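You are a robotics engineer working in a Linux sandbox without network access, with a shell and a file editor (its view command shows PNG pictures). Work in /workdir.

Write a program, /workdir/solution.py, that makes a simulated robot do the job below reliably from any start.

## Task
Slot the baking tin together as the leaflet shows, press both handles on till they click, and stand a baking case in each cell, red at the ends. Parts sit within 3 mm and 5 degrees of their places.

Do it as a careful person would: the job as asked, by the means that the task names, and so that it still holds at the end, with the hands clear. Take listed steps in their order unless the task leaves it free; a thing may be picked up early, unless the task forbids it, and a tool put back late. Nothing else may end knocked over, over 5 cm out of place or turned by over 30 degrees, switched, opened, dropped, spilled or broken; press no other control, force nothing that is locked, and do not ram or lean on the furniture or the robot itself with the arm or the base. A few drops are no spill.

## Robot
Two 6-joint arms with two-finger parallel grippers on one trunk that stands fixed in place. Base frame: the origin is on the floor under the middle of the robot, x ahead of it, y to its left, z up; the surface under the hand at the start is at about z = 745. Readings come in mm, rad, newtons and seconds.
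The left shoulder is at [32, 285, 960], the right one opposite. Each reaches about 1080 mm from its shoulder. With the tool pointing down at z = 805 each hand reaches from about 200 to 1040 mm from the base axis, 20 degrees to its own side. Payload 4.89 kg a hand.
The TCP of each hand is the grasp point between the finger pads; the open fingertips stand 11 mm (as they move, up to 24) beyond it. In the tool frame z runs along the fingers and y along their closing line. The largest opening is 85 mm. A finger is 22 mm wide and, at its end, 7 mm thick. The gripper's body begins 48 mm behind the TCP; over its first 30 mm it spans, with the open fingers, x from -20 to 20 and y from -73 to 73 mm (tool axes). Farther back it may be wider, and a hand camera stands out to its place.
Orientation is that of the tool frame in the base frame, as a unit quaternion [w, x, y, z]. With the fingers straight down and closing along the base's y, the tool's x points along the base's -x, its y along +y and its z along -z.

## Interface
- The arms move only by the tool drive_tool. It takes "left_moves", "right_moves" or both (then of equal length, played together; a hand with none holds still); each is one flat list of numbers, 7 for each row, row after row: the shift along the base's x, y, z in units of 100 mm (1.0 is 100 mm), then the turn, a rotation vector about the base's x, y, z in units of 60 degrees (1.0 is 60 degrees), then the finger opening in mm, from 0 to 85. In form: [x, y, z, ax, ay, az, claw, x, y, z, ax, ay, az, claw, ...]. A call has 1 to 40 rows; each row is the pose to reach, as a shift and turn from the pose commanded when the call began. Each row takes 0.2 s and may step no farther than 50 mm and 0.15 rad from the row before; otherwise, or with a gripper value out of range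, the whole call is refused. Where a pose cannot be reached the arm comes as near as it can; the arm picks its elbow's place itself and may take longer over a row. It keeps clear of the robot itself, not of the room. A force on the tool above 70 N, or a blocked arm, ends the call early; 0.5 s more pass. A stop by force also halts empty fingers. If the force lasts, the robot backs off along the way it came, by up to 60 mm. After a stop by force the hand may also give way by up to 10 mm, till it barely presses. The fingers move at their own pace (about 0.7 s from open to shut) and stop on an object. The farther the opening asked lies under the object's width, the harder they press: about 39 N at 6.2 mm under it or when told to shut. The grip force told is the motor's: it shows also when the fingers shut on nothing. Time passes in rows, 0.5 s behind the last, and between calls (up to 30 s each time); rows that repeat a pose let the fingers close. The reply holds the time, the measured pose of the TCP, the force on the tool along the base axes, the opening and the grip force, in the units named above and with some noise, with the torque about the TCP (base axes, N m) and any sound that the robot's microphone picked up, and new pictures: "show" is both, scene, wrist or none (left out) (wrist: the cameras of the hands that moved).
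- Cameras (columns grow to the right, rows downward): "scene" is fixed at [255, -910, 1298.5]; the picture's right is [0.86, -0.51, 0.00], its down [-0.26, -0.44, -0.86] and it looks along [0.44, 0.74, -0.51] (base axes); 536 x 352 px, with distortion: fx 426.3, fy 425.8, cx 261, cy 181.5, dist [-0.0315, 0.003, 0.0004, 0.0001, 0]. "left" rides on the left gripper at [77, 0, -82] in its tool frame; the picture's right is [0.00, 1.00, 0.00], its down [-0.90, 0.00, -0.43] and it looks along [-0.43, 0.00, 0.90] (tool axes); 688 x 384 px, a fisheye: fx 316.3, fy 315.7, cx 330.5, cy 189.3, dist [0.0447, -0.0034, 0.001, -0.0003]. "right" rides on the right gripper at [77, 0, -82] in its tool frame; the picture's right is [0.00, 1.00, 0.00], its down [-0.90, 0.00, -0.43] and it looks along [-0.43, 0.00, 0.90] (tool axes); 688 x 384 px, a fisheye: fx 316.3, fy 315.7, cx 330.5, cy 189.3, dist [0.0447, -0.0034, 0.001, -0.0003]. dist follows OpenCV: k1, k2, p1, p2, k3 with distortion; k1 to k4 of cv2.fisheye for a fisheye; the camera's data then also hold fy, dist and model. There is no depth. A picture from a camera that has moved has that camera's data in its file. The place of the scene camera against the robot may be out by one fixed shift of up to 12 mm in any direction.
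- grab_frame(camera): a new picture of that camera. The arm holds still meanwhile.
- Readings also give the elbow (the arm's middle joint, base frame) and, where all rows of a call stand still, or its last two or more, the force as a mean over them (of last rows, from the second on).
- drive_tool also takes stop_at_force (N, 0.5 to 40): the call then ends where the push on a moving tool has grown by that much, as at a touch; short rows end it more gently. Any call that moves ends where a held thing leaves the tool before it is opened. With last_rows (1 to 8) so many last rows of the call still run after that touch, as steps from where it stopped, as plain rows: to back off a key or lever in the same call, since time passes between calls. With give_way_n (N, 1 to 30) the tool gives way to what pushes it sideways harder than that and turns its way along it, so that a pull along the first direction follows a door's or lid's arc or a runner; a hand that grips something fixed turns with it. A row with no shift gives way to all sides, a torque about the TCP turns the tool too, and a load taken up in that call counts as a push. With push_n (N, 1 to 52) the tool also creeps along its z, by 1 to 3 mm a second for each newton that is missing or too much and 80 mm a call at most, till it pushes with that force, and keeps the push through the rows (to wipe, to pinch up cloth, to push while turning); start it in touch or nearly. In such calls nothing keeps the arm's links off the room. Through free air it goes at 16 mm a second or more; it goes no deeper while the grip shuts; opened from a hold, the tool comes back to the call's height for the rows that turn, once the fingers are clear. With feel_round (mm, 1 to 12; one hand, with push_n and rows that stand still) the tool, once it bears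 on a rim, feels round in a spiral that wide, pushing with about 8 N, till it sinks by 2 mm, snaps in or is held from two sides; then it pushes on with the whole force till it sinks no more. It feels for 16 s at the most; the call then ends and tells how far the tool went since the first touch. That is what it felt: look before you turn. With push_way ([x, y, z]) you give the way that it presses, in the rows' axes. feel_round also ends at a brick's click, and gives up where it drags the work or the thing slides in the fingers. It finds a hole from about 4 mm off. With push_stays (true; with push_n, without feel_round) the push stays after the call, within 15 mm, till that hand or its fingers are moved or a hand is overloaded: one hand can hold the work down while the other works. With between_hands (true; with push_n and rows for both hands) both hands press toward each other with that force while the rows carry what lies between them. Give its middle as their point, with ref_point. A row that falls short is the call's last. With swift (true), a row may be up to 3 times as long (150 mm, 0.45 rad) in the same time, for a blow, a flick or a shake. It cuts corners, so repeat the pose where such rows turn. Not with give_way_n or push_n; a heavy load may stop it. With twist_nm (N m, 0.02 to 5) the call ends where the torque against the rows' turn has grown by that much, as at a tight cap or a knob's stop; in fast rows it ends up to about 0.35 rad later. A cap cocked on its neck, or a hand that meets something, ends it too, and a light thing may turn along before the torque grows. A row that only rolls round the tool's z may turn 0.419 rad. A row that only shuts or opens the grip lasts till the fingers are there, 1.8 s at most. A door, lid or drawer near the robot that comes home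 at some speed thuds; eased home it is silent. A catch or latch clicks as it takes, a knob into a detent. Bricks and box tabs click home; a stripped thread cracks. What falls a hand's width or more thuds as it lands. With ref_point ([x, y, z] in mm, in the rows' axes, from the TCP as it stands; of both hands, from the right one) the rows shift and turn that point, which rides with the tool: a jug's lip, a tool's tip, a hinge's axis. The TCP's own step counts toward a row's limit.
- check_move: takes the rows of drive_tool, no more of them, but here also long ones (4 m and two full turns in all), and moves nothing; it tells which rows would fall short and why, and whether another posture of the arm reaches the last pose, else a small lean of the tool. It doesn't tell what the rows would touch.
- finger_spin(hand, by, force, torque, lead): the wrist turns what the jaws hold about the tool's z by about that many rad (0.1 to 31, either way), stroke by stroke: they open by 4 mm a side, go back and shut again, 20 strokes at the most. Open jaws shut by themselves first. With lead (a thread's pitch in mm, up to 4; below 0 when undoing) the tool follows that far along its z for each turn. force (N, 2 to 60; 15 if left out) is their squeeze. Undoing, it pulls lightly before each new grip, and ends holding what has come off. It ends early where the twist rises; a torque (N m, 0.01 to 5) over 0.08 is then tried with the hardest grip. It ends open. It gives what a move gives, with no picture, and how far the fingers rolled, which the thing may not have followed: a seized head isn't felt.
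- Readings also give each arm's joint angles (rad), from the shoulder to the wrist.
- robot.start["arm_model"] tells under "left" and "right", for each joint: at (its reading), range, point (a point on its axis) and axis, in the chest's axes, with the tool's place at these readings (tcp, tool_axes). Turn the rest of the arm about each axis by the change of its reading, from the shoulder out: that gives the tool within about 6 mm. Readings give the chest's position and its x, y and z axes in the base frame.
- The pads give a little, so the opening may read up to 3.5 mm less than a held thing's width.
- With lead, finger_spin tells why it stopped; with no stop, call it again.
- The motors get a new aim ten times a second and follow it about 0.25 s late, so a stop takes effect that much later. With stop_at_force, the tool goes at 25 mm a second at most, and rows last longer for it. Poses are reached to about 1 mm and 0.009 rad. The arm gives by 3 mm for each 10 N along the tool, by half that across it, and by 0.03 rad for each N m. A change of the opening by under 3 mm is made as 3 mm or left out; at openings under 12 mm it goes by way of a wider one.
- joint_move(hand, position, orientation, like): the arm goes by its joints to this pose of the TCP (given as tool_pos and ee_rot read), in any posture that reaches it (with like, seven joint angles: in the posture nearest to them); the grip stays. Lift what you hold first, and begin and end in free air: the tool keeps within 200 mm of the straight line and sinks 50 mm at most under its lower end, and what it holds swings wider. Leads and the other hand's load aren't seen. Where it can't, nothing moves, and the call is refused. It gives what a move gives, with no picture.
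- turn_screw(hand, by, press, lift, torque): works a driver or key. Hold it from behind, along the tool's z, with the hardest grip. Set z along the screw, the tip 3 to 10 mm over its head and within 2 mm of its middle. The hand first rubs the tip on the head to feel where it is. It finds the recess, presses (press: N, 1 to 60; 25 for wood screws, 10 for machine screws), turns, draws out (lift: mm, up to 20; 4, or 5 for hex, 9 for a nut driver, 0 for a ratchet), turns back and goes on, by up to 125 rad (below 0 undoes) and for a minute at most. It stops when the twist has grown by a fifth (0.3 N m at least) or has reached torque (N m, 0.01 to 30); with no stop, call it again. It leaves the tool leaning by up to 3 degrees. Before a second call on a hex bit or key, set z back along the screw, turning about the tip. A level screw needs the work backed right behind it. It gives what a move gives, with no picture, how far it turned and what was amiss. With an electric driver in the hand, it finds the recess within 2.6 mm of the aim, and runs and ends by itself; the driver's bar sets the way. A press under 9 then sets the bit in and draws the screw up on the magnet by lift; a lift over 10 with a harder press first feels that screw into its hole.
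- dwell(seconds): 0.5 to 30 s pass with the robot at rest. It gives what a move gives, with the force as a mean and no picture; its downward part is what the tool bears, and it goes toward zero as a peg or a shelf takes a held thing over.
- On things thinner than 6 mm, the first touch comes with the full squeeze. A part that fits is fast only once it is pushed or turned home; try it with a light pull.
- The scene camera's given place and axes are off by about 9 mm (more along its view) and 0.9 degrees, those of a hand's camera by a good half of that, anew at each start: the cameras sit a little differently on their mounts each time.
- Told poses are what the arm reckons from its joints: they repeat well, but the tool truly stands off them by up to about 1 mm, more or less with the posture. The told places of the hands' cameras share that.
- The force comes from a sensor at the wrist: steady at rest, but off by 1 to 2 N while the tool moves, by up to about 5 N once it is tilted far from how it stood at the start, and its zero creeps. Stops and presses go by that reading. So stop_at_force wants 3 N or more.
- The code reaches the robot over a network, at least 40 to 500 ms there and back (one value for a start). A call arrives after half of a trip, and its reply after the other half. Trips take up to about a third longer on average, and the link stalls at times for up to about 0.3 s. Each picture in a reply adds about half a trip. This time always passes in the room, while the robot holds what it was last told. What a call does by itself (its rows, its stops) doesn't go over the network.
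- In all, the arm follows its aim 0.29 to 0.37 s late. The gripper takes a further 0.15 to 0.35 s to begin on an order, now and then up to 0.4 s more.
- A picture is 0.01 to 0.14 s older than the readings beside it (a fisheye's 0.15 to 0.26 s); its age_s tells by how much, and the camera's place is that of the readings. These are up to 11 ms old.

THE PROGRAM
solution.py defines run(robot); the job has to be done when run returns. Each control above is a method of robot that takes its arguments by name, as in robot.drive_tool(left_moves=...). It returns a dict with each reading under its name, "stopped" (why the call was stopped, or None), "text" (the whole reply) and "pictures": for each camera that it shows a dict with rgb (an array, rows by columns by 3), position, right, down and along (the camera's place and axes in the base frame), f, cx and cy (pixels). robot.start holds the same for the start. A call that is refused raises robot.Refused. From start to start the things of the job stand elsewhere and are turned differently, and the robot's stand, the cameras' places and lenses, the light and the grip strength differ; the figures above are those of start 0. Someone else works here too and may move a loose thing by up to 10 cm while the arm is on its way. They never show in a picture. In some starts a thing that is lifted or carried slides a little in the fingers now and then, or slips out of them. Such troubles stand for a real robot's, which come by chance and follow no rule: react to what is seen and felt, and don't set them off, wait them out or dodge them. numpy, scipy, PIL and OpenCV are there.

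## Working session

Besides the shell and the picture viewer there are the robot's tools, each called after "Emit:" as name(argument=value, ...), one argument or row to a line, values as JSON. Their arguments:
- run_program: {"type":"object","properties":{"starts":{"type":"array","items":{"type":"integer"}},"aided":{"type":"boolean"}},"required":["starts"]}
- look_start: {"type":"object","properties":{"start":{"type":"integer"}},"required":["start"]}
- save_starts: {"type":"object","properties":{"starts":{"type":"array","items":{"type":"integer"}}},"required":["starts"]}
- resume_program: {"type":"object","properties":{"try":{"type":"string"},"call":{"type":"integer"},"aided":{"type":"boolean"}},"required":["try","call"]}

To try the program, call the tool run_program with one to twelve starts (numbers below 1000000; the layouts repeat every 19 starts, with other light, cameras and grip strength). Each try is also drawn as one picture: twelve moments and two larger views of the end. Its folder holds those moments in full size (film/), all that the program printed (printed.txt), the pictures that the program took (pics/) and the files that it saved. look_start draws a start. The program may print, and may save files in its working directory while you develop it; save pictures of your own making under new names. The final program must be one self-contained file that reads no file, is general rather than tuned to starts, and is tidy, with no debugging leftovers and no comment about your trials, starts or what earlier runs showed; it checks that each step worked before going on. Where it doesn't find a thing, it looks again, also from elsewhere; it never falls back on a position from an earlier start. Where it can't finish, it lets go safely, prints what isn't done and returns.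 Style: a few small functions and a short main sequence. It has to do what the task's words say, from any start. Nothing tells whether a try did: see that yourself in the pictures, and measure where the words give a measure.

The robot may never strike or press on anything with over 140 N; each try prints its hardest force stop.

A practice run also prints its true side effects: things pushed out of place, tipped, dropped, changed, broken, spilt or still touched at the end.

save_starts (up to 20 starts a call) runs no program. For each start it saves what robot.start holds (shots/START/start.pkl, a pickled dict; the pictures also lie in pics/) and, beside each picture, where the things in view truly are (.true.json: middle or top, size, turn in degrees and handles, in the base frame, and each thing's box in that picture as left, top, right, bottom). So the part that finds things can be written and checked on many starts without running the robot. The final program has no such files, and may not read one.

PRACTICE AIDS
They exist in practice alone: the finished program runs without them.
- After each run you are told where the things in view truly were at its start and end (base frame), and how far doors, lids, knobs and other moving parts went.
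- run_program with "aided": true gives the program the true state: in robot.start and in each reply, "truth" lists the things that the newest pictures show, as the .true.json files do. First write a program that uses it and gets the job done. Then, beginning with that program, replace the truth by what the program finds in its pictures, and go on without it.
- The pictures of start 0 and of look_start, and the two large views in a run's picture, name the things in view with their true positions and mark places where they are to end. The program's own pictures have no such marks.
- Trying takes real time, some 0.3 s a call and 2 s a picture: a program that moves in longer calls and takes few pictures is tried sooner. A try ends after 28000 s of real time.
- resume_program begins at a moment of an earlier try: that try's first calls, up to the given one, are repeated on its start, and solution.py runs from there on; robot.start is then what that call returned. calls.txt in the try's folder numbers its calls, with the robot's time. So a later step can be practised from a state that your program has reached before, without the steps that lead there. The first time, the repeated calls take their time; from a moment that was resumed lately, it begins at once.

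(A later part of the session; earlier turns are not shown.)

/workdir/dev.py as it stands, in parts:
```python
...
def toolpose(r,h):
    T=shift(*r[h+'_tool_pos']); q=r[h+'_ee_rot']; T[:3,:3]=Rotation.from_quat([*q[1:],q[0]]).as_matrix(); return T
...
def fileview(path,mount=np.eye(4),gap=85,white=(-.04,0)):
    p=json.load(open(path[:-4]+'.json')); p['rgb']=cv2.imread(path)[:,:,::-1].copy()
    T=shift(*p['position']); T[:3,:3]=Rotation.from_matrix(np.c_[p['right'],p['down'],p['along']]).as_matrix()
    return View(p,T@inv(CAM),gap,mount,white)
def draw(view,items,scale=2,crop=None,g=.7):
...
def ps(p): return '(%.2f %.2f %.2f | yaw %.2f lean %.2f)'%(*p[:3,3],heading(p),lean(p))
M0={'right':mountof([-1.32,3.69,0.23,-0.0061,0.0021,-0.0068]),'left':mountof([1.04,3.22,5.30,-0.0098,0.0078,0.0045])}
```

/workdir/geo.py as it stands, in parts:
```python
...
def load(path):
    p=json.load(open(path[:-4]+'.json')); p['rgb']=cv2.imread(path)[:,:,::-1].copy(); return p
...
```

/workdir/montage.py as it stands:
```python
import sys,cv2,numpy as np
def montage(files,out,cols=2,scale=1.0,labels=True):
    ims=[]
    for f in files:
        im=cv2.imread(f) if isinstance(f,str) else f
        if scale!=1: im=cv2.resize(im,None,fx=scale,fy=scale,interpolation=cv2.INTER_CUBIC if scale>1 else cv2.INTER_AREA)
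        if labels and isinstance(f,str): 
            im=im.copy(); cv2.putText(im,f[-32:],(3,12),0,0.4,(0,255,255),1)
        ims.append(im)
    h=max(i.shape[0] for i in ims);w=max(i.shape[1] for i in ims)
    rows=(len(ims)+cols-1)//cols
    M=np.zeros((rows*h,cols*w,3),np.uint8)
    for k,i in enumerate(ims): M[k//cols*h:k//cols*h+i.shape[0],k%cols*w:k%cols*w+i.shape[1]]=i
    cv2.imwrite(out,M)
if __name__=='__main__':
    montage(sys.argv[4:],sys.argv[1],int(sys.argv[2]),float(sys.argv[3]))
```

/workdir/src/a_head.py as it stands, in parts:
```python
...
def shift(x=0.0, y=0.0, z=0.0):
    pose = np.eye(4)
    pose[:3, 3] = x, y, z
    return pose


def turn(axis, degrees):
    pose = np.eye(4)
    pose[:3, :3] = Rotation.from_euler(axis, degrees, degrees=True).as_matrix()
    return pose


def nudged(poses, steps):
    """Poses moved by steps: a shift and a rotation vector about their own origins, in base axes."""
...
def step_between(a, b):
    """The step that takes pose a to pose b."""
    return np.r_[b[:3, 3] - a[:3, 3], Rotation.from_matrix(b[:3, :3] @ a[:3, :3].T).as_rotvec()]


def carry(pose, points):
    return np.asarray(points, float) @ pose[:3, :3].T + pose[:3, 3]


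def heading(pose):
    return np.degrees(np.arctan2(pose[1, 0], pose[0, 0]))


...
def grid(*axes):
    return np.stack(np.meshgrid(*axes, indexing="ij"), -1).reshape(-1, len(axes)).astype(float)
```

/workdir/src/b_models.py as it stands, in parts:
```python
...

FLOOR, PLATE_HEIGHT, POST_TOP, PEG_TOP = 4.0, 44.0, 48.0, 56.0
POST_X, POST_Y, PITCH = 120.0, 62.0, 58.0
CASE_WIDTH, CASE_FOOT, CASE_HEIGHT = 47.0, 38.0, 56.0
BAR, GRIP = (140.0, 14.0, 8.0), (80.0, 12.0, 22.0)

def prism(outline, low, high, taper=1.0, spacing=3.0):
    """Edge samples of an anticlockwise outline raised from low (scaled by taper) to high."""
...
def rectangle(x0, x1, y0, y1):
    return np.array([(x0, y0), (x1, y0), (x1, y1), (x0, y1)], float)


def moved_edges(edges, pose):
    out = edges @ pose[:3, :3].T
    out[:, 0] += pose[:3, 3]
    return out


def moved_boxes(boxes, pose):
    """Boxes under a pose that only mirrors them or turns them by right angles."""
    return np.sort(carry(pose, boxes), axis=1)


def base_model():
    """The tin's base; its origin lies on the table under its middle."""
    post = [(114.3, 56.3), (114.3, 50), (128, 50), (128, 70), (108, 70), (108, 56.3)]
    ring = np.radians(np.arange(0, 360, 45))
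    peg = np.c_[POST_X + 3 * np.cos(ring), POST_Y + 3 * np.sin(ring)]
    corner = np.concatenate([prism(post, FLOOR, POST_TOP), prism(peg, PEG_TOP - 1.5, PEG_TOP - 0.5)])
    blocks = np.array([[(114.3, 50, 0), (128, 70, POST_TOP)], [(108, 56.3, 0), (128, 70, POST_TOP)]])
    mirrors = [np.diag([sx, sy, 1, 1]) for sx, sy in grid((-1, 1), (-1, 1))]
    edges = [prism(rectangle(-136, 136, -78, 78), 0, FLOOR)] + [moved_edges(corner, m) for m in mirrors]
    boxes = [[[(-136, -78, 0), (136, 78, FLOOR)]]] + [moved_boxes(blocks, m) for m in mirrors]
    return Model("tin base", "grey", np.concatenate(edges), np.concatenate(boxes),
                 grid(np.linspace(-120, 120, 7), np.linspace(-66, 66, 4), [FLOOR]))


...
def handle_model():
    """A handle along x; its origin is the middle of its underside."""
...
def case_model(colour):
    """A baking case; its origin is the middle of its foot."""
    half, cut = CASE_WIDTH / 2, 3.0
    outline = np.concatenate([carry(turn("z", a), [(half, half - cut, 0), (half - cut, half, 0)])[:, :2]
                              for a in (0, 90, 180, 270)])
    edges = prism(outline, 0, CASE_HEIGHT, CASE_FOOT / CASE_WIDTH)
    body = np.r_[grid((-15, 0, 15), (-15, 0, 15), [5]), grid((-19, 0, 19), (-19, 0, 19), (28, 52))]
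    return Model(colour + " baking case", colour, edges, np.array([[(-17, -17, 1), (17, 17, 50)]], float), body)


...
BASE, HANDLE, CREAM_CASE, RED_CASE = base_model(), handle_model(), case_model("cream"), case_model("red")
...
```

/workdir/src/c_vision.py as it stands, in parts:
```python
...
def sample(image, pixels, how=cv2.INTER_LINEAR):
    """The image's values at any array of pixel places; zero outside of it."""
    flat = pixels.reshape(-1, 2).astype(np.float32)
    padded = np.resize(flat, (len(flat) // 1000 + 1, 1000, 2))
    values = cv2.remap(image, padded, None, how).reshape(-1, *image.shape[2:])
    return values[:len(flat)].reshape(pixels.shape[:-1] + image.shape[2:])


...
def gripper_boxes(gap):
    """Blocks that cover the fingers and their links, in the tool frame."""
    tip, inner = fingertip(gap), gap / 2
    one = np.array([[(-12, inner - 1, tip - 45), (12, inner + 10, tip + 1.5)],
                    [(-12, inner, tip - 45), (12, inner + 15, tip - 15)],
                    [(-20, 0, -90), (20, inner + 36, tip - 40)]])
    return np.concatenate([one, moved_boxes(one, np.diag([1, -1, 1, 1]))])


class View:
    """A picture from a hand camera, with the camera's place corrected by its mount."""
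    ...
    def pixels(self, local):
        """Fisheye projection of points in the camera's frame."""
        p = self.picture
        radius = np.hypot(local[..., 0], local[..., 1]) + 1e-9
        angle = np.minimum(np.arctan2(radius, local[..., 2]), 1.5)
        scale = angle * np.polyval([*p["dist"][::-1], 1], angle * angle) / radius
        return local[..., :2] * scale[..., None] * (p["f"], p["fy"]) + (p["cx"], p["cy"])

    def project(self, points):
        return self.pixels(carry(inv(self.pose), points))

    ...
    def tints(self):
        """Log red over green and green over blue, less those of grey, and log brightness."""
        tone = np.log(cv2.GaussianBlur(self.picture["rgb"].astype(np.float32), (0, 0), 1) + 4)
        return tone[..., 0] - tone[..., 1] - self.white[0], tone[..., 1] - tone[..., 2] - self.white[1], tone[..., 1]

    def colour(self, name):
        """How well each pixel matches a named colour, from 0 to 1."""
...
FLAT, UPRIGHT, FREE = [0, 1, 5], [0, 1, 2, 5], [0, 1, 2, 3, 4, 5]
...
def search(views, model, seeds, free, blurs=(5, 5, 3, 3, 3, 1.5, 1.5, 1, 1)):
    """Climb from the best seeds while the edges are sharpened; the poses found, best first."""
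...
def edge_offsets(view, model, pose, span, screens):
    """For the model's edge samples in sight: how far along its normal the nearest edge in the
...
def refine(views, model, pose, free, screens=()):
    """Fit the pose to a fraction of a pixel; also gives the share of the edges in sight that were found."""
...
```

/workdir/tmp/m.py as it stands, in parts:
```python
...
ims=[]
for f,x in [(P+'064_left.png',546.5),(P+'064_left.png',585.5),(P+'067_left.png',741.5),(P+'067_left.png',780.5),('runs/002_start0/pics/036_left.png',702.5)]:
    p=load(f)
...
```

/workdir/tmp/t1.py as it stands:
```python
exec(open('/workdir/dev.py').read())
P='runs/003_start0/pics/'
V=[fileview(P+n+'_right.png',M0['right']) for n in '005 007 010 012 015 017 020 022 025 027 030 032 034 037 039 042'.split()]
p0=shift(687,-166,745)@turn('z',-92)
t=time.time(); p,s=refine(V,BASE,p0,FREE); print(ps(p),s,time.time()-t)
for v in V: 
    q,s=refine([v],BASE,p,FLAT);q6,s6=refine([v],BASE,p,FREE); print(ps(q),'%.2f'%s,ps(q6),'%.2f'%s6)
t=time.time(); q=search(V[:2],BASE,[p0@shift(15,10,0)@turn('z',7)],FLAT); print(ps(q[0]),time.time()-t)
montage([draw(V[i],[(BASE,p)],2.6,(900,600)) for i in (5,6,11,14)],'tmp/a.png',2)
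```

View /workdir/tmp/a.png

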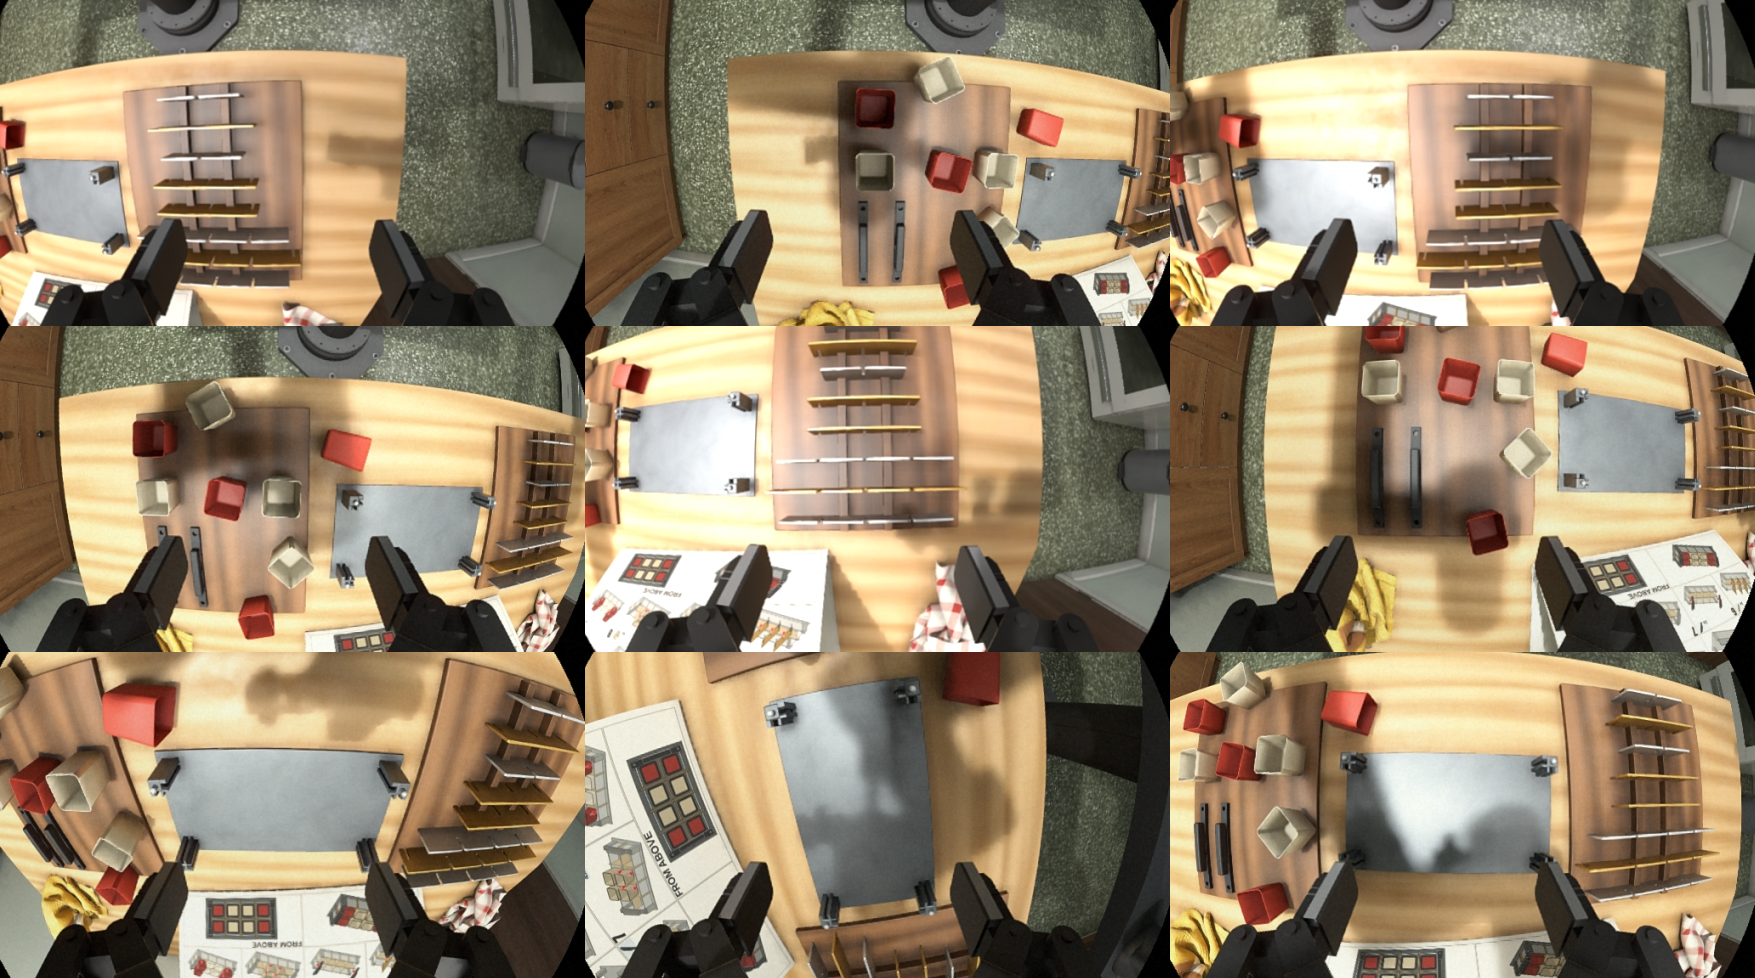

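```bash
cd /workdir; sed -i '1a sys.path.insert(0,"/workdir")' dev.py; python3 tmp/t1.py
```

```text
(686.92 -166.20 744.14 | yaw -91.74 lean 0.26) 0.7633904573548121 0.2394721508026123
(686.81 -166.28 744.14 | yaw -91.80 lean 0.26) 0.77 (686.81 -166.09 743.70 | yaw -91.80 lean 0.14) 0.77
(686.93 -166.38 744.14 | yaw -91.75 lean 0.26) 0.70 (686.94 -166.14 743.85 | yaw -91.73 lean 0.40) 0.72
(686.78 -166.33 744.14 | yaw -91.77 lean 0.26) 0.70 (686.68 -166.33 744.01 | yaw -91.75 lean 0.10) 0.69
(686.78 -166.34 744.14 | yaw -91.81 lean 0.26) 0.80 (686.78 -166.37 743.86 | yaw -91.79 lean 0.02) 0.79
(686.96 -166.57 744.14 | yaw -91.78 lean 0.26) 0.71 (687.02 -166.95 743.38 | yaw -91.84 lean 0.73) 0.67
(686.61 -165.99 744.14 | yaw -91.81 lean 0.26) 0.81 (686.67 -165.85 743.92 | yaw -91.85 lean 0.20) 0.80
(686.68 -166.21 744.14 | yaw -91.77 lean 0.26) 0.77 (686.69 -166.14 743.77 | yaw -91.79 lean 0.16) 0.77
(686.79 -166.38 744.14 | yaw -91.75 lean 0.26) 0.77 (686.49 -166.09 743.06 | yaw -91.89 lean 0.19) 0.76
(686.69 -166.20 744.14 | yaw -91.83 lean 0.26) 0.75 (686.66 -166.18 744.32 | yaw -91.80 lean 0.37) 0.76
(687.55 -166.41 744.14 | yaw -91.81 lean 0.26) 0.79 (687.95 -166.57 743.45 | yaw -91.79 lean 0.31) 0.74
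(686.95 -166.02 744.14 | yaw -91.85 lean 0.26) 0.81 (686.99 -166.03 744.57 | yaw -91.83 lean 0.30) 0.81
(686.84 -166.18 744.14 | yaw -91.80 lean 0.26) 0.78 (686.83 -166.26 744.53 | yaw -91.81 lean 0.12) 0.78
(687.23 -166.11 744.14 | yaw -91.82 lean 0.26) 0.76 (687.05 -166.03 744.35 | yaw -91.73 lean 0.20) 0.78
(687.28 -166.02 744.14 | yaw -91.86 lean 0.26) 0.75 (687.16 -166.18 744.05 | yaw -91.75 lean 0.23) 0.75
(687.58 -166.37 744.14 | yaw -91.85 lean 0.26) 0.74 (687.81 -166.28 744.32 | yaw -91.99 lean 0.45) 0.72
(687.45 -166.34 744.14 | yaw -91.84 lean 0.26) 0.75 (687.15 -166.29 744.23 | yaw -91.69 lean 0.18) 0.73
(686.71 -166.55 745.00 | yaw -91.74 lean 0.00) 0.4105405807495117
```

View /workdir/tmp/a.png

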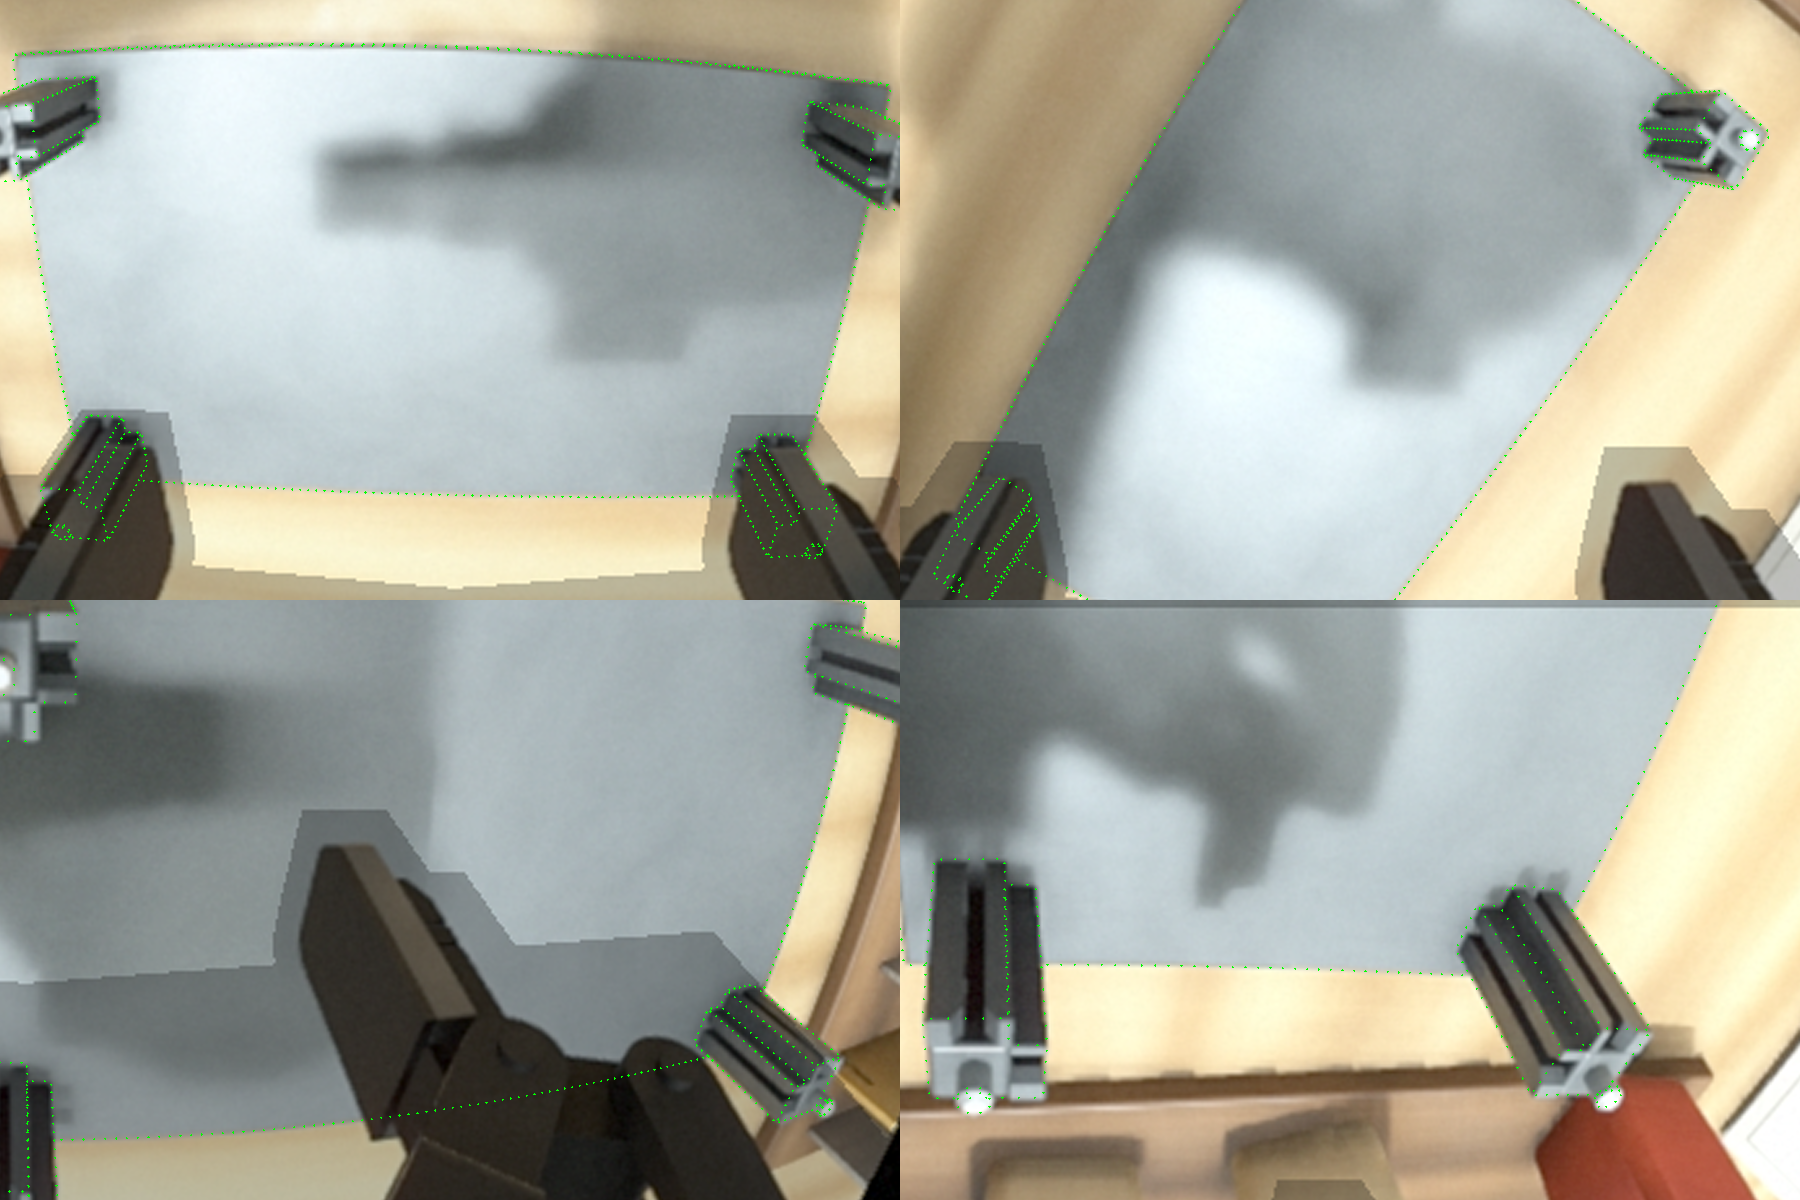

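```bash
cd /workdir; python3 - <<'E'
import re
s=open('src/c_vision.py').read()
old=s[s.index("    one = np.array([[(-12, inner - 1"):s.index("    return np.concatenate([one")]
new='''    one = np.array([[(-11, inner, tip - 45), (11, inner + 8, tip)],
                    [(-11, inner, tip - 45), (11, inner + 13, tip - 15)],
                    [(-14, inner - 4, tip - 60), (14, inner + 30, tip - 42)],
                    [(-20, max(inner - 22, 0), -90), (20, inner + 32, tip - 55)]])
'''
open('src/c_vision.py','w').write(s.replace(old,new))
E
cat > tmp/t2.py <<'E'
exec(open('/workdir/dev.py').read())
P='runs/003_start0/pics/'
V=[fileview(P+n+'_right.png',M0['right']) for n in '005 007 010 012 015 017 020 022 025 027 030 032 034 037 039 042'.split()]
def score(V,m,poses,free):
    tot=0
    for p,Vs in poses:
        for v in Vs:
            q,_=refine([v],m,p,free) if free else (p,0)
            o,w,_=edge_offsets(v,m,q,2,()); tot+=np.array([(w*np.exp(-o**2/.5)).sum(),len(w)])
    return tot[0]/tot[1]
def scan(build,par,poses,free,rounds=2,fixed=()):
    for r in range(rounds):
        m=build(**par); poses=[(refine(Vs,m,p,FREE)[0],Vs) for p,Vs in poses]
        for k in par:
            if k in fixed: continue
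            ds=np.arange(-1.2,1.21,.3) if r else np.arange(-2.5,2.51,.5)
            sc=np.array([score(V,build(**{**par,k:par[k]+d}),poses,free) for d in ds]); i=np.clip(sc.argmax(),1,len(ds)-2)
            par[k]=round(par[k]+ds[i]+(ds[1]-ds[0])*.5*np.clip((sc[i-1]-sc[i+1])/(sc[i-1]-2*sc[i]+sc[i+1]),-2,2),2)
        print({k:float(v) for k,v in par.items()},sc.max().round(3),[ps(p) for p,_ in poses])
    return poses
def base(floor,top,pegtop,xi,xo,xc,yi,yo,yc,px,py,g,L,W):
    post=[(xi,yi),(xi,yc),(px-g,yc),(px-g,yi),(px+g,yi),(px+g,yc),(xo,yc),(xo,yo),(xc,yo),(xc,py+g),(xi,py+g),(xi,py-g),(xc,py-g),(xc,yi)]
    ring=np.radians(np.arange(0,360,45)); peg=np.c_[px+3*np.cos(ring),py+3*np.sin(ring)]
    corner=np.concatenate([prism(post,floor,top),prism(peg,pegtop-1.5,pegtop-.5)])
    blocks=np.array([[(xi,yc,0),(xo,yo,top)],[(xc,yi,0),(xo,yo,top)]])
    mirrors=[np.diag([sx,sy,1,1]) for sx,sy in grid((-1,1),(-1,1))]
    return BASE._replace(edges=np.concatenate([prism(rectangle(-L,L,-W,W),0,floor)]+[moved_edges(corner,m) for m in mirrors]),boxes=np.concatenate([[[(-L,-W,0),(L,W,floor)]]]+[moved_boxes(blocks,m) for m in mirrors]))
if 'b' in sys.argv[1]: scan(base,dict(floor=3.5,top=48,pegtop=56,xi=114.3,xo=128,xc=108,yi=56.3,yo=70,yc=50,px=120,py=62,g=1.9,L=136,W=78),[(shift(687,-166.2,744.5)@turn('z',-91.8),V[4:])],None,3,fixed=('g',))
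H=[fileview(P+n+'_right.png',M0['right']) for n in '050 053 055 058 060'.split()]+[fileview('runs/002_start0/pics/'+n+'_right.png',M0['right']) for n in ('027','030')]
if 'h' in sys.argv[1]:
    seeds=[shift(x,y,755)@turn('z',a) for x,y,a in grid(range(720,790,10),range(-580,-530,6),range(-20,21,5))]
    h1=search(H,HANDLE,seeds,UPRIGHT)[0]; print(ps(h1))
    seeds=[shift(x,y,762)@turn('z',a)@turn('x',-90) for x,y,a in grid(range(720,790,10),range(-510,-450,6),range(-50,-10,5))]
    h2=search(H,HANDLE,seeds,FREE)[0]; print(ps(h2))
    def handle(L,W,T,G,N,Hh,py):
        global BAR,GRIP,POST_Y; BAR=(2*L,2*W,T);GRIP=(2*G,2*N,Hh);POST_Y=py; return handle_model()
    hs=scan(handle,dict(L=70,W=7,T=8,G=40,N=6,Hh=22,py=62),[(h1,H),(h2,H)],None,3)
    ims=[draw(H[i],[(handle_model(),hs[0][0]),(handle_model(),hs[1][0])],2.5,(800,500)) for i in (1,2)]
    def case(W,F,Hh):
        global CASE_WIDTH,CASE_FOOT,CASE_HEIGHT; CASE_WIDTH=2*W;CASE_FOOT=2*F;CASE_HEIGHT=Hh; return case_model('cream')
    cs=scan(case,dict(W=23.5,F=19,Hh=56),[(shift(647,-553,755)@turn('z',-88),H),(shift(653,-460,755)@turn('z',74),H),(shift(713,-374,755)@turn('z',-161),H+V[10:]),(shift(641,-383,755)@turn('z',-91),V[10:])],None,3)
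    ims+=[draw(H[i],[(case_model('red'),p) for p,_ in cs[:2]],2.5,(800,500)) for i in (1,2)]
    montage(ims,'tmp/a.png',2)
E
time python3 tmp/t2.py bh
```

```text
{'floor': 3.54, 'top': 46.85, 'pegtop': 55.91, 'xi': 114.03, 'xo': 127.77, 'xc': 108.23, 'yi': 55.89, 'yo': 69.82, 'yc': 50.13, 'px': 119.96, 'py': 61.96, 'g': 1.9, 'L': 135.95, 'W': 77.89} 0.565 ['(686.94 -166.20 744.58 | yaw -91.72 lean 0.16)']
{'floor': 3.53, 'top': 46.96, 'pegtop': 55.73, 'xi': 113.99, 'xo': 127.77, 'xc': 108.17, 'yi': 55.86, 'yo': 69.78, 'yc': 50.14, 'px': 119.99, 'py': 61.94, 'g': 1.9, 'L': 135.85, 'W': 77.86} 0.573 ['(686.88 -166.19 744.84 | yaw -91.73 lean 0.25)']
{'floor': 3.53, 'top': 46.96, 'pegtop': 55.6, 'xi': 113.96, 'xo': 127.75, 'xc': 108.15, 'yi': 55.84, 'yo': 69.75, 'yc': 50.14, 'px': 119.99, 'py': 61.94, 'g': 1.9, 'L': 135.8, 'W': 77.83} 0.576 ['(686.85 -166.20 744.93 | yaw -91.73 lean 0.25)']
(773.95 -564.41 755.12 | yaw 1.74 lean 0.00)
(760.06 -488.81 762.54 | yaw -26.21 lean 91.91)
{'L': 70.52, 'W': 6.93, 'T': 7.87, 'G': 38.42, 'N': 5.91, 'Hh': 22.26, 'py': 62.02} 0.526 ['(773.75 -564.52 754.71 | yaw 1.74 lean 0.71)', '(760.45 -488.99 761.86 | yaw -26.46 lean 90.59)']
{'L': 70.59, 'W': 6.89, 'T': 7.79, 'G': 38.23, 'N': 5.76, 'Hh': 22.47, 'py': 62.05} 0.541 ['(773.78 -564.45 754.70 | yaw 1.74 lean 0.28)', '(760.34 -488.92 761.93 | yaw -26.39 lean 91.13)']
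{'L': 70.65, 'W': 6.87, 'T': 7.76, 'G': 39.37, 'N': 5.55, 'Hh': 22.61, 'py': 62.03} 0.552 ['(773.76 -564.41 754.75 | yaw 1.74 lean 0.08)', '(760.24 -488.84 761.93 | yaw -26.39 lean 91.38)']
{'W': 23.49, 'F': 19.18, 'Hh': 55.99} 0.364 ['(647.12 -552.76 755.53 | yaw -88.94 lean 1.17)', '(652.69 -459.99 754.13 | yaw 75.12 lean 0.46)', '(712.44 -374.87 755.78 | yaw -160.11 lean 1.32)', '(640.90 -382.61 755.71 | yaw -91.06 lean 0.73)']
{'W': 23.49, 'F': 19.32, 'Hh': 55.98} 0.371 ['(647.02 -553.04 755.58 | yaw -88.82 lean 0.92)', '(652.64 -460.04 754.11 | yaw 75.88 lean 0.45)', '(712.59 -374.68 755.79 | yaw -160.07 lean 1.13)', '(640.99 -382.80 755.68 | yaw -91.07 lean 0.57)']
{'W': 23.47, 'F': 19.41, 'Hh': 55.96} 0.377 ['(646.90 -553.11 755.62 | yaw -88.80 lean 0.80)', '(652.55 -460.17 754.25 | yaw 75.90 lean 0.32)', '(712.65 -374.47 755.76 | yaw -160.15 lean 0.96)', '(641.42 -383.02 755.56 | yaw -91.04 lean 0.48)']
real	0m37.094s
user	0m36.544s
sys	0m0.389s
```

View /workdir/tmp/a.png

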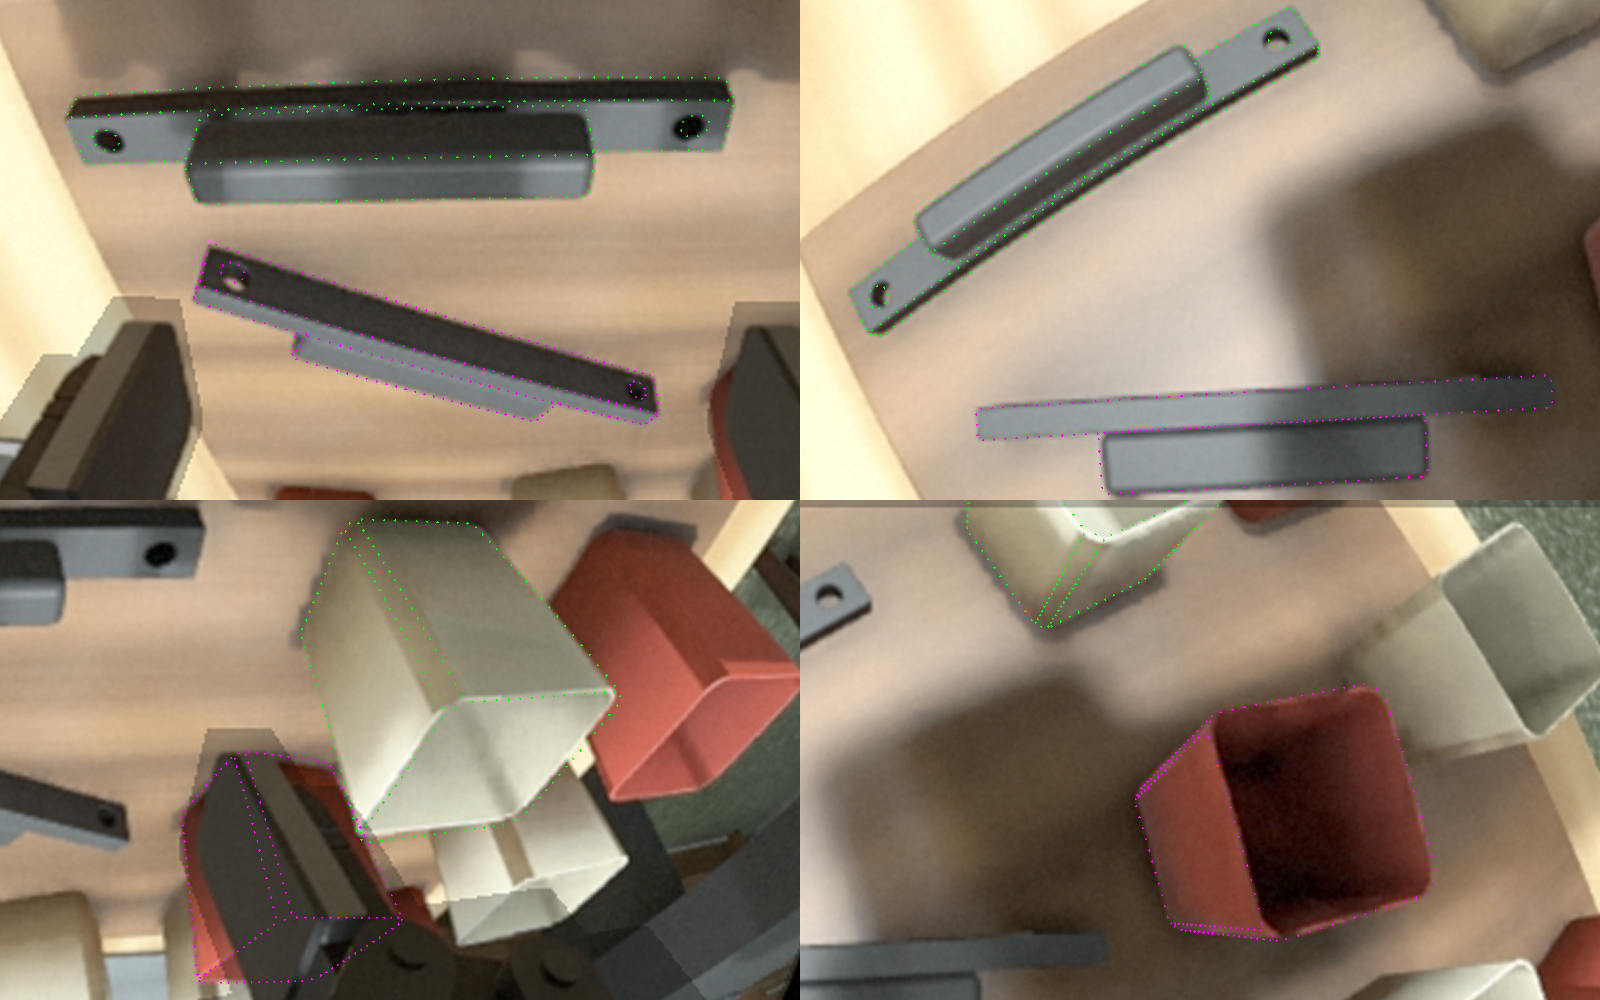

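```bash
cd /workdir
python3 - <<'E'
s=open('src/b_models.py').read()
s=s.replace("FLOOR, PLATE_HEIGHT, POST_TOP, PEG_TOP = 4.0, 44.0, 48.0, 56.0","FLOOR, PLATE_HEIGHT, POST_TOP, PEG_TOP = 3.0, 44.0, 47.0, 56.0")
s=s.replace("47.0, 38.0, 56.0","47.0, 39.0, 56.0").replace("(140.0, 14.0, 8.0), (80.0, 12.0, 22.0)","(142.0, 14.0, 8.0), (79.0, 11.5, 22.6)")
s=s.replace("""    post = [(114.3, 56.3), (114.3, 50), (128, 50), (128, 70), (108, 70), (108, 56.3)]
""","""    post = [(114, 56), (114, 50), (118.1, 50), (118.1, 56), (121.9, 56), (121.9, 50), (128, 50),
            (128, 70), (108, 70), (108, 63.9), (114, 63.9), (114, 60.1), (108, 60.1), (108, 56)]
""").replace("[(114.3, 50, 0), (128, 70, POST_TOP)], [(108, 56.3, 0)","[(114, 50, 0), (128, 70, POST_TOP)], [(108, 56, 0)")
s=s.replace("half, cut = CASE_WIDTH / 2, 3.0","half, cut = CASE_WIDTH / 2, 4.0")
open('src/b_models.py','w').write(s)
E
cat > src/c_vision2.py <<'E'
# ---------------------------------------------------------------- finding things on the table

CELL = 3.0
PLAN = np.stack(np.meshgrid(np.arange(240, 980, CELL), np.arange(-740, 740, CELL), indexing="ij"), -1)


def plan_of(views, layers, height):
    """The layers as a map of the plane at that height, high only where all views that see the place agree."""
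    points = np.dstack([PLAN, np.full(PLAN.shape[:2], height)])
    at = [view.project(points) for view in views]
    seen = np.array([sample(view.clear, pixels) > 0.9 for view, pixels in zip(views, at)])
    values = np.where(seen, [sample(layer, pixels) for layer, pixels in zip(layers, at)], 0)
    mean = values.sum(0) / np.maximum(seen.sum(0), 1.5)
    return (mean * np.where(seen, values, 1).min(0)) ** 0.5


def footprints(plan, size, rim, count, floor):
    """The places and headings where a rectangle best fills the map and the rim round it is empty."""
    radius = int(norm(np.divide(size, 2) + rim) / CELL) + 1
    ticks = np.arange(-radius, radius + 1) * CELL
    best, angles = np.zeros(plan.shape), np.zeros(plan.shape)
    for angle in np.arange(-90, 90, min(15, 500 / size[0])):
        local = abs(grid(ticks, ticks) @ turn("z", angle)[:2, :2]).reshape(len(ticks), len(ticks), 2)
        core = np.clip((np.divide(size, 2) - local) / CELL + 0.5, 0, 1).prod(2)
        around = (local < np.divide(size, 2) + rim).all(2) * (1 - core)
        match = cv2.filter2D(plan, -1, core / core.sum() - 0.7 * around / around.sum(), borderType=cv2.BORDER_CONSTANT)
        angles[match > best] = angle
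        best = np.maximum(best, match)
    found = []
    while len(found) < count and best.max() > floor:
        index = np.unravel_index(best.argmax(), best.shape)
        found.append(shift(*PLAN[index]) @ turn("z", angles[index]))
        local = abs((PLAN - PLAN[index]) @ found[-1][:2, :2])
        best[(local < np.maximum(np.multiply(size, 0.8), 12)).all(2)] = 0
    return found


def fit(views, model, seeds, free, screens=(), blurs=(5, 5, 3, 3, 3, 1.5, 1.5, 1, 1)):
    """The best pose near the seeds, and the share of its edges that were found."""
    poses = search(views, model, seeds, free, blurs)[:3]
    return max((refine(views, model, pose, free, screens) for pose in poses), key=lambda result: result[1])


def colour_share(views, model, pose):
    """How much of the model's body shows its colour."""
    at = [view.project(carry(pose, model.body)) for view in views]
    shown = sum(sample(view.colour(model.colour), pixels).sum() for view, pixels in zip(views, at))
    return shown / (sum(sample(view.clear, pixels).sum() for view, pixels in zip(views, at)) + 1)


def fitted_mount(views, poses):
    """The camera's offset from its told place that makes the base's poses in several views agree."""
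    points = BASE.edges[::25, 0]
    seen = [view.project(carry(pose, points)) for view, pose in zip(views, poses)]
    start = shift(*poses[0][:3, 3]) @ turn("z", heading(poses[0]))

    def misses(x):
        base, mount = nudged(start, np.r_[x[6:9], 0, 0, x[9]]), nudged(np.eye(4), x[:6])
        rows = [view.pixels(carry(inv(view.told @ mount) @ base, points)) - at for view, at in zip(views, seen)]
        return np.r_[np.ravel(rows), x[:3] / 3, x[3:6] / 0.006]

    result = least_squares(misses, np.zeros(10), loss="soft_l1", x_scale="jac")
    return nudged(np.eye(4), result.x[:6]), np.median(abs(result.fun))


E
cat >> dev.py <<'E'
def truth(s):
    T={}
    for c in ['scene','left','right']:
        for t in json.load(open(f'/workdir/shots/{s%19}/pics/000_{c}.true.json'))['things']: T[(t['name'],tuple(t['centre']))]=t
    return list(T.values())
def logviews(log,tag,h,mount=np.eye(4),white=(-.04,0)):
    return [View(P[h],toolpose(r,h),r[h+'_finger_gap'],mount,white) for t,P,r in log if t==tag and h in P]
E
cat > tmp/t3.py <<'E'
exec(open('/workdir/dev.py').read())
CAL={}
for s in [0,4,7,8,10,11,15]:
    log=pickle.load(open(f'runs/005_start{s}/log.pkl','rb')); T=truth(s); b=[t for t in T if t['name']=='tin base'][0]
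    V=logviews(log,'over','left')[1:]+logviews(log,'over','right')[1:]
    t=time.time()
    F=footprints(plan_of(V,[v.colour('grey') for v in V],748),(272,156),20,4,0.1)
    R=[fit(V,BASE,[f@shift(z=z) for z in (730,745,760)],UPRIGHT) for f in F]
    print(s,b['centre'],b['yaw'],[(ps(p),round(float(q),2)) for p,q in R],round(time.time()-t,1))
    tin=max(R,key=lambda r:r[1])[0]
    for h in ['left','right']:
        V=logviews(log,'cal',h); mount=np.eye(4); p=tin
        R=[fit([v],BASE,[p],UPRIGHT) for v in V]; R=[refine([v],BASE,r[0],FREE) for v,r in zip(V,R)]
        for k in range(2):
            mount,res=fitted_mount(V,[r[0] for r in R])
            p=V[0].told@mount@inv(V[0].pose)@R[0][0]; p=shift(*p[:3,3])@turn('z',heading(p))
            V=logviews(log,'cal',h,mount); p,q=refine(V,BASE,p,UPRIGHT)
            R=[refine([v],BASE,p,FREE) for v in V]
            st=step_between(np.eye(4),mount); 
        per=np.array([step_between(p,refine([v],BASE,p,FLAT)[0])[[0,1,5]]*[1,1,120] for v in V])
        W=[]
        for v in V:
            v.white=(0,0); at=v.project(carry(p,BASE.body)); tt=sample(np.dstack(v.tints()),at); W+=list(tt[(tt[:,2]<5.45)&(sample(v.clear,at)>.9)])
        w=np.median(W,0)[:2]
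        print('   ',h,st[:3],st[3:]*1000,'res %.2f'%res,ps(p),'%.2f'%q,'spread',abs(per).max(0),'white',w)
        CAL[s,h]=(mount,p,w)
pickle.dump(CAL,open('tmp/cal.pkl','wb'))
E
time python3 tmp/t3.py
```

```text
0 [687.0, -166.0, 773.0] -92.0 [('(681.99 -166.73 745.17 | yaw 87.78 lean 0.00)', 0.49), ('(857.05 572.52 745.53 | yaw 57.02 lean 0.00)', 0.19), ('(348.66 680.70 742.28 | yaw 0.58 lean 0.00)', 0.21), ('(716.21 -695.62 730.76 | yaw 0.03 lean 0.00)', 0.22)] 3.1
    left [3.05 3.04 3.84] [-8.63  2.42 12.15] res 0.31 (686.01 -166.51 745.76 | yaw 87.80 lean 0.00) 0.63 spread [0.53 0.91 0.35] white [-0.    0.03]
    right [-0.87  3.73 -0.56] [-6.87  0.83 -5.49] res 0.10 (686.97 -166.04 745.38 | yaw 88.12 lean 0.00) 0.69 spread [0.16 0.12 0.11] white [-0.09 -0.02]
4 [667.0, -9.0, 773.0] -100.0 [('(667.94 -8.33 740.06 | yaw 80.46 lean 0.00)', 0.62), ('(355.31 475.87 738.23 | yaw 90.05 lean 0.00)', 0.33), ('(351.71 167.04 744.25 | yaw -90.11 lean 0.00)', 0.38), ('(923.35 146.05 733.02 | yaw -90.85 lean 0.00)', 0.51)] 3.2
    left [ 2.17 -0.2  -9.62] [-1.57 -5.72  1.23] res 0.12 (668.13 -9.23 746.65 | yaw 80.21 lean 0.00) 0.75 spread [0.17 0.18 0.26] white [-0.02 -0.01]
    right [0.73 0.82 3.22] [-3.01  0.03 -5.45] res 0.10 (668.45 -8.59 745.54 | yaw 80.54 lean 0.00) 0.76 spread [0.12 0.19 0.13] white [-0.05 -0.02]
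7 [525.0, 9.0, 773.0] 171.0 [('(518.91 11.90 753.05 | yaw -9.24 lean 0.00)', 0.52), ('(811.80 58.05 741.84 | yaw 89.57 lean 0.00)', 0.28), ('(932.40 508.36 726.93 | yaw 80.74 lean 0.00)', 0.19), ('(354.09 666.47 741.17 | yaw -0.10 lean 0.00)', 0.26)] 3.2
    left [ 2.91 -2.22 -1.7 ] [-0.39  3.2  -6.2 ] res 0.12 (524.55 9.00 745.27 | yaw -9.56 lean 0.00) 0.77 spread [0.19 0.32 0.14] white [-0.07 -0.01]
    right [-8.57  6.59  8.63] [5.48 9.24 1.78] res 0.19 (524.05 9.11 745.02 | yaw -9.60 lean 0.00) 0.70 spread [0.2  0.72 0.19] white [-0.    0.05]
8 [616.0, 1.0, 773.0] -91.0 [('(616.01 -2.81 743.44 | yaw 88.97 lean 0.00)', 0.66), ('(855.06 115.77 755.20 | yaw -85.90 lean 0.00)', 0.3), ('(303.77 498.13 741.47 | yaw -90.04 lean 0.00)', 0.46), ('(346.34 736.76 765.48 | yaw -22.45 lean 0.00)', 0.2)] 3.1
    left [ 1.68 -4.39  0.76] [-8.8  -0.13  0.22] res 0.06 (616.34 2.24 745.72 | yaw 88.79 lean 0.00) 0.71 spread [0.08 0.11 0.13] white [-0.02 -0.01]
    right [ 1.85 -0.53 -3.28] [-2.38  6.55 -0.65] res 0.10 (615.49 1.75 745.67 | yaw 89.00 lean 0.00) 0.75 spread [0.08 0.08 0.1 ] white [-0.04  0.01]
10 [588.0, -76.0, 773.0] 19.0 [('(589.73 -75.63 763.41 | yaw 18.37 lean 0.00)', 0.36), ('(585.76 -616.14 749.76 | yaw 0.40 lean 0.00)', 0.18), ('(874.61 -153.33 735.65 | yaw -88.82 lean 0.00)', 0.36), ('(318.55 679.15 715.71 | yaw -0.36 lean 0.00)', 0.29)] 3.1
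    left [  6.78  -3.81 -10.58] [-16.19  11.49  -1.16] res 0.76 (887.06 -144.16 747.80 | yaw -94.00 lean 0.00) 0.21 spread [2.01 2.37 3.67] white [0.03 0.09]
    right [  5.77 -24.29  33.27] [-29.24 -34.89  66.94] res 0.53 (862.08 -165.00 704.82 | yaw -106.18 lean 0.00) 0.15 spread [0.85 1.   2.36] white [-0.01  0.07]
11 [469.0, -104.0, 773.0] 3.0 [('(474.71 -104.71 744.60 | yaw 3.42 lean 0.00)', 0.53), ('(791.44 -22.79 767.31 | yaw 82.56 lean 0.00)', 0.18), ('(884.01 -240.01 753.11 | yaw -56.10 lean 0.00)', 0.12), ('(387.78 699.52 768.46 | yaw -14.45 lean 0.00)', 0.21)] 3.2
    left [ 1.11 -1.22  4.51] [10.69 -9.11 -7.07] res 0.26 (471.27 -103.59 748.15 | yaw 3.60 lean 0.00) 0.72 spread [0.33 0.92 0.25] white [-0.07 -0.04]
    right [1.68 2.32 2.51] [-10.8    3.83   3.64] res 0.14 (469.13 -102.99 744.56 | yaw 3.44 lean 0.00) 0.70 spread [0.14 0.2  0.15] white [-0.02  0.  ]
15 [712.0, 36.0, 773.0] -6.0 [('(713.75 31.07 755.58 | yaw -6.48 lean 0.00)', 0.53), ('(337.80 675.50 749.67 | yaw -0.33 lean 0.00)', 0.26), ('(345.01 440.39 756.94 | yaw -0.38 lean 0.00)', 0.34), ('(843.30 114.52 718.83 | yaw 54.19 lean 0.00)', 0.09)] 3.1
    left [ 0.24  3.41 -4.01] [-12.76  12.93   5.72] res 0.18 (712.42 35.06 747.79 | yaw -6.40 lean 0.00) 0.67 spread [0.29 0.5  0.23] white [-0.05 -0.  ]
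    right [ 5.8  -0.9  10.19] [-2.3  -0.14 -0.02] res 0.24 (712.44 35.49 746.18 | yaw -6.42 lean 0.00) 0.73 spread [0.21 0.64 0.25] white [-0.05  0.01]
real	0m47.751s
user	0m46.861s
sys	0m0.350s
```

```bash
cd /workdir; cat > tmp/t4.py <<'E'
exec(open('/workdir/dev.py').read())
import copy
print({(json.load(open(f'shots/{s}/pics/000_left.json'))['f'],json.load(open(f'shots/{s}/pics/000_left.json'))['cx']) for s in range(38)})
src=open('tmp/t2.py').read(); exec(src[src.index('def score'):src.index('def base')].replace("poses=[(refine(Vs,m,p,FREE)[0],Vs) for p,Vs in poses]","pass"))
P='runs/003_start0/pics/'
V=[fileview(P+n+'_right.png',M0['right']) for n in '005 007 010 012 015 017 020 022 025 027 030 032 034 037 039 042'.split()]
def intool(v):
    v=copy.copy(v); v.pose=inv(v.tool)@v.pose; v.clear=np.ones_like(v.clear); v.maps={}; return v
V=[intool(v) for v in V]
def fingers(x0,x1,y0,y1,tip,root):
    e=prism(rectangle(x0,x1,y0,y1),root,tip,spacing=1.5); e=e[e[:,0,2]>root+1]
    return Model('f','black',np.concatenate([e,moved_edges(e,np.diag([1,-1,1,1]))]),np.array([[(0,0,0),(1,1,1.)]]),grid([0],[-46,46],[0,-10]))
par=dict(x0=-11,x1=11,y0=42.6,y1=49.6,tip=11,root=-24)
scan(fingers,par,[(np.eye(4),V)],None,3,fixed=('root',))
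m=fingers(**par); print(ps(refine(V,m,np.eye(4),FREE)[0]))
montage([draw(V[i],[(m,np.eye(4))],3.5,(1500,500),.5) for i in (5,10)],'tmp/a.png',1)
E
python3 tmp/t4.py
```

```text
{(316.3, 330.5)}
{'x0': -10.05, 'x1': 10.74, 'y0': 42.66, 'y1': 49.7, 'tip': 10.14, 'root': -24.0} 0.368 ['(0.00 0.00 0.00 | yaw 0.00 lean 0.00)']
{'x0': -10.07, 'x1': 10.56, 'y0': 42.66, 'y1': 49.51, 'tip': 9.99, 'root': -24.0} 0.388 ['(0.00 0.00 0.00 | yaw 0.00 lean 0.00)']
{'x0': -10.07, 'x1': 10.65, 'y0': 42.64, 'y1': 49.53, 'tip': 10.01, 'root': -24.0} 0.389 ['(0.00 0.00 0.00 | yaw 0.00 lean 0.00)']
(0.19 0.28 0.39 | yaw -0.03 lean 0.37)
```

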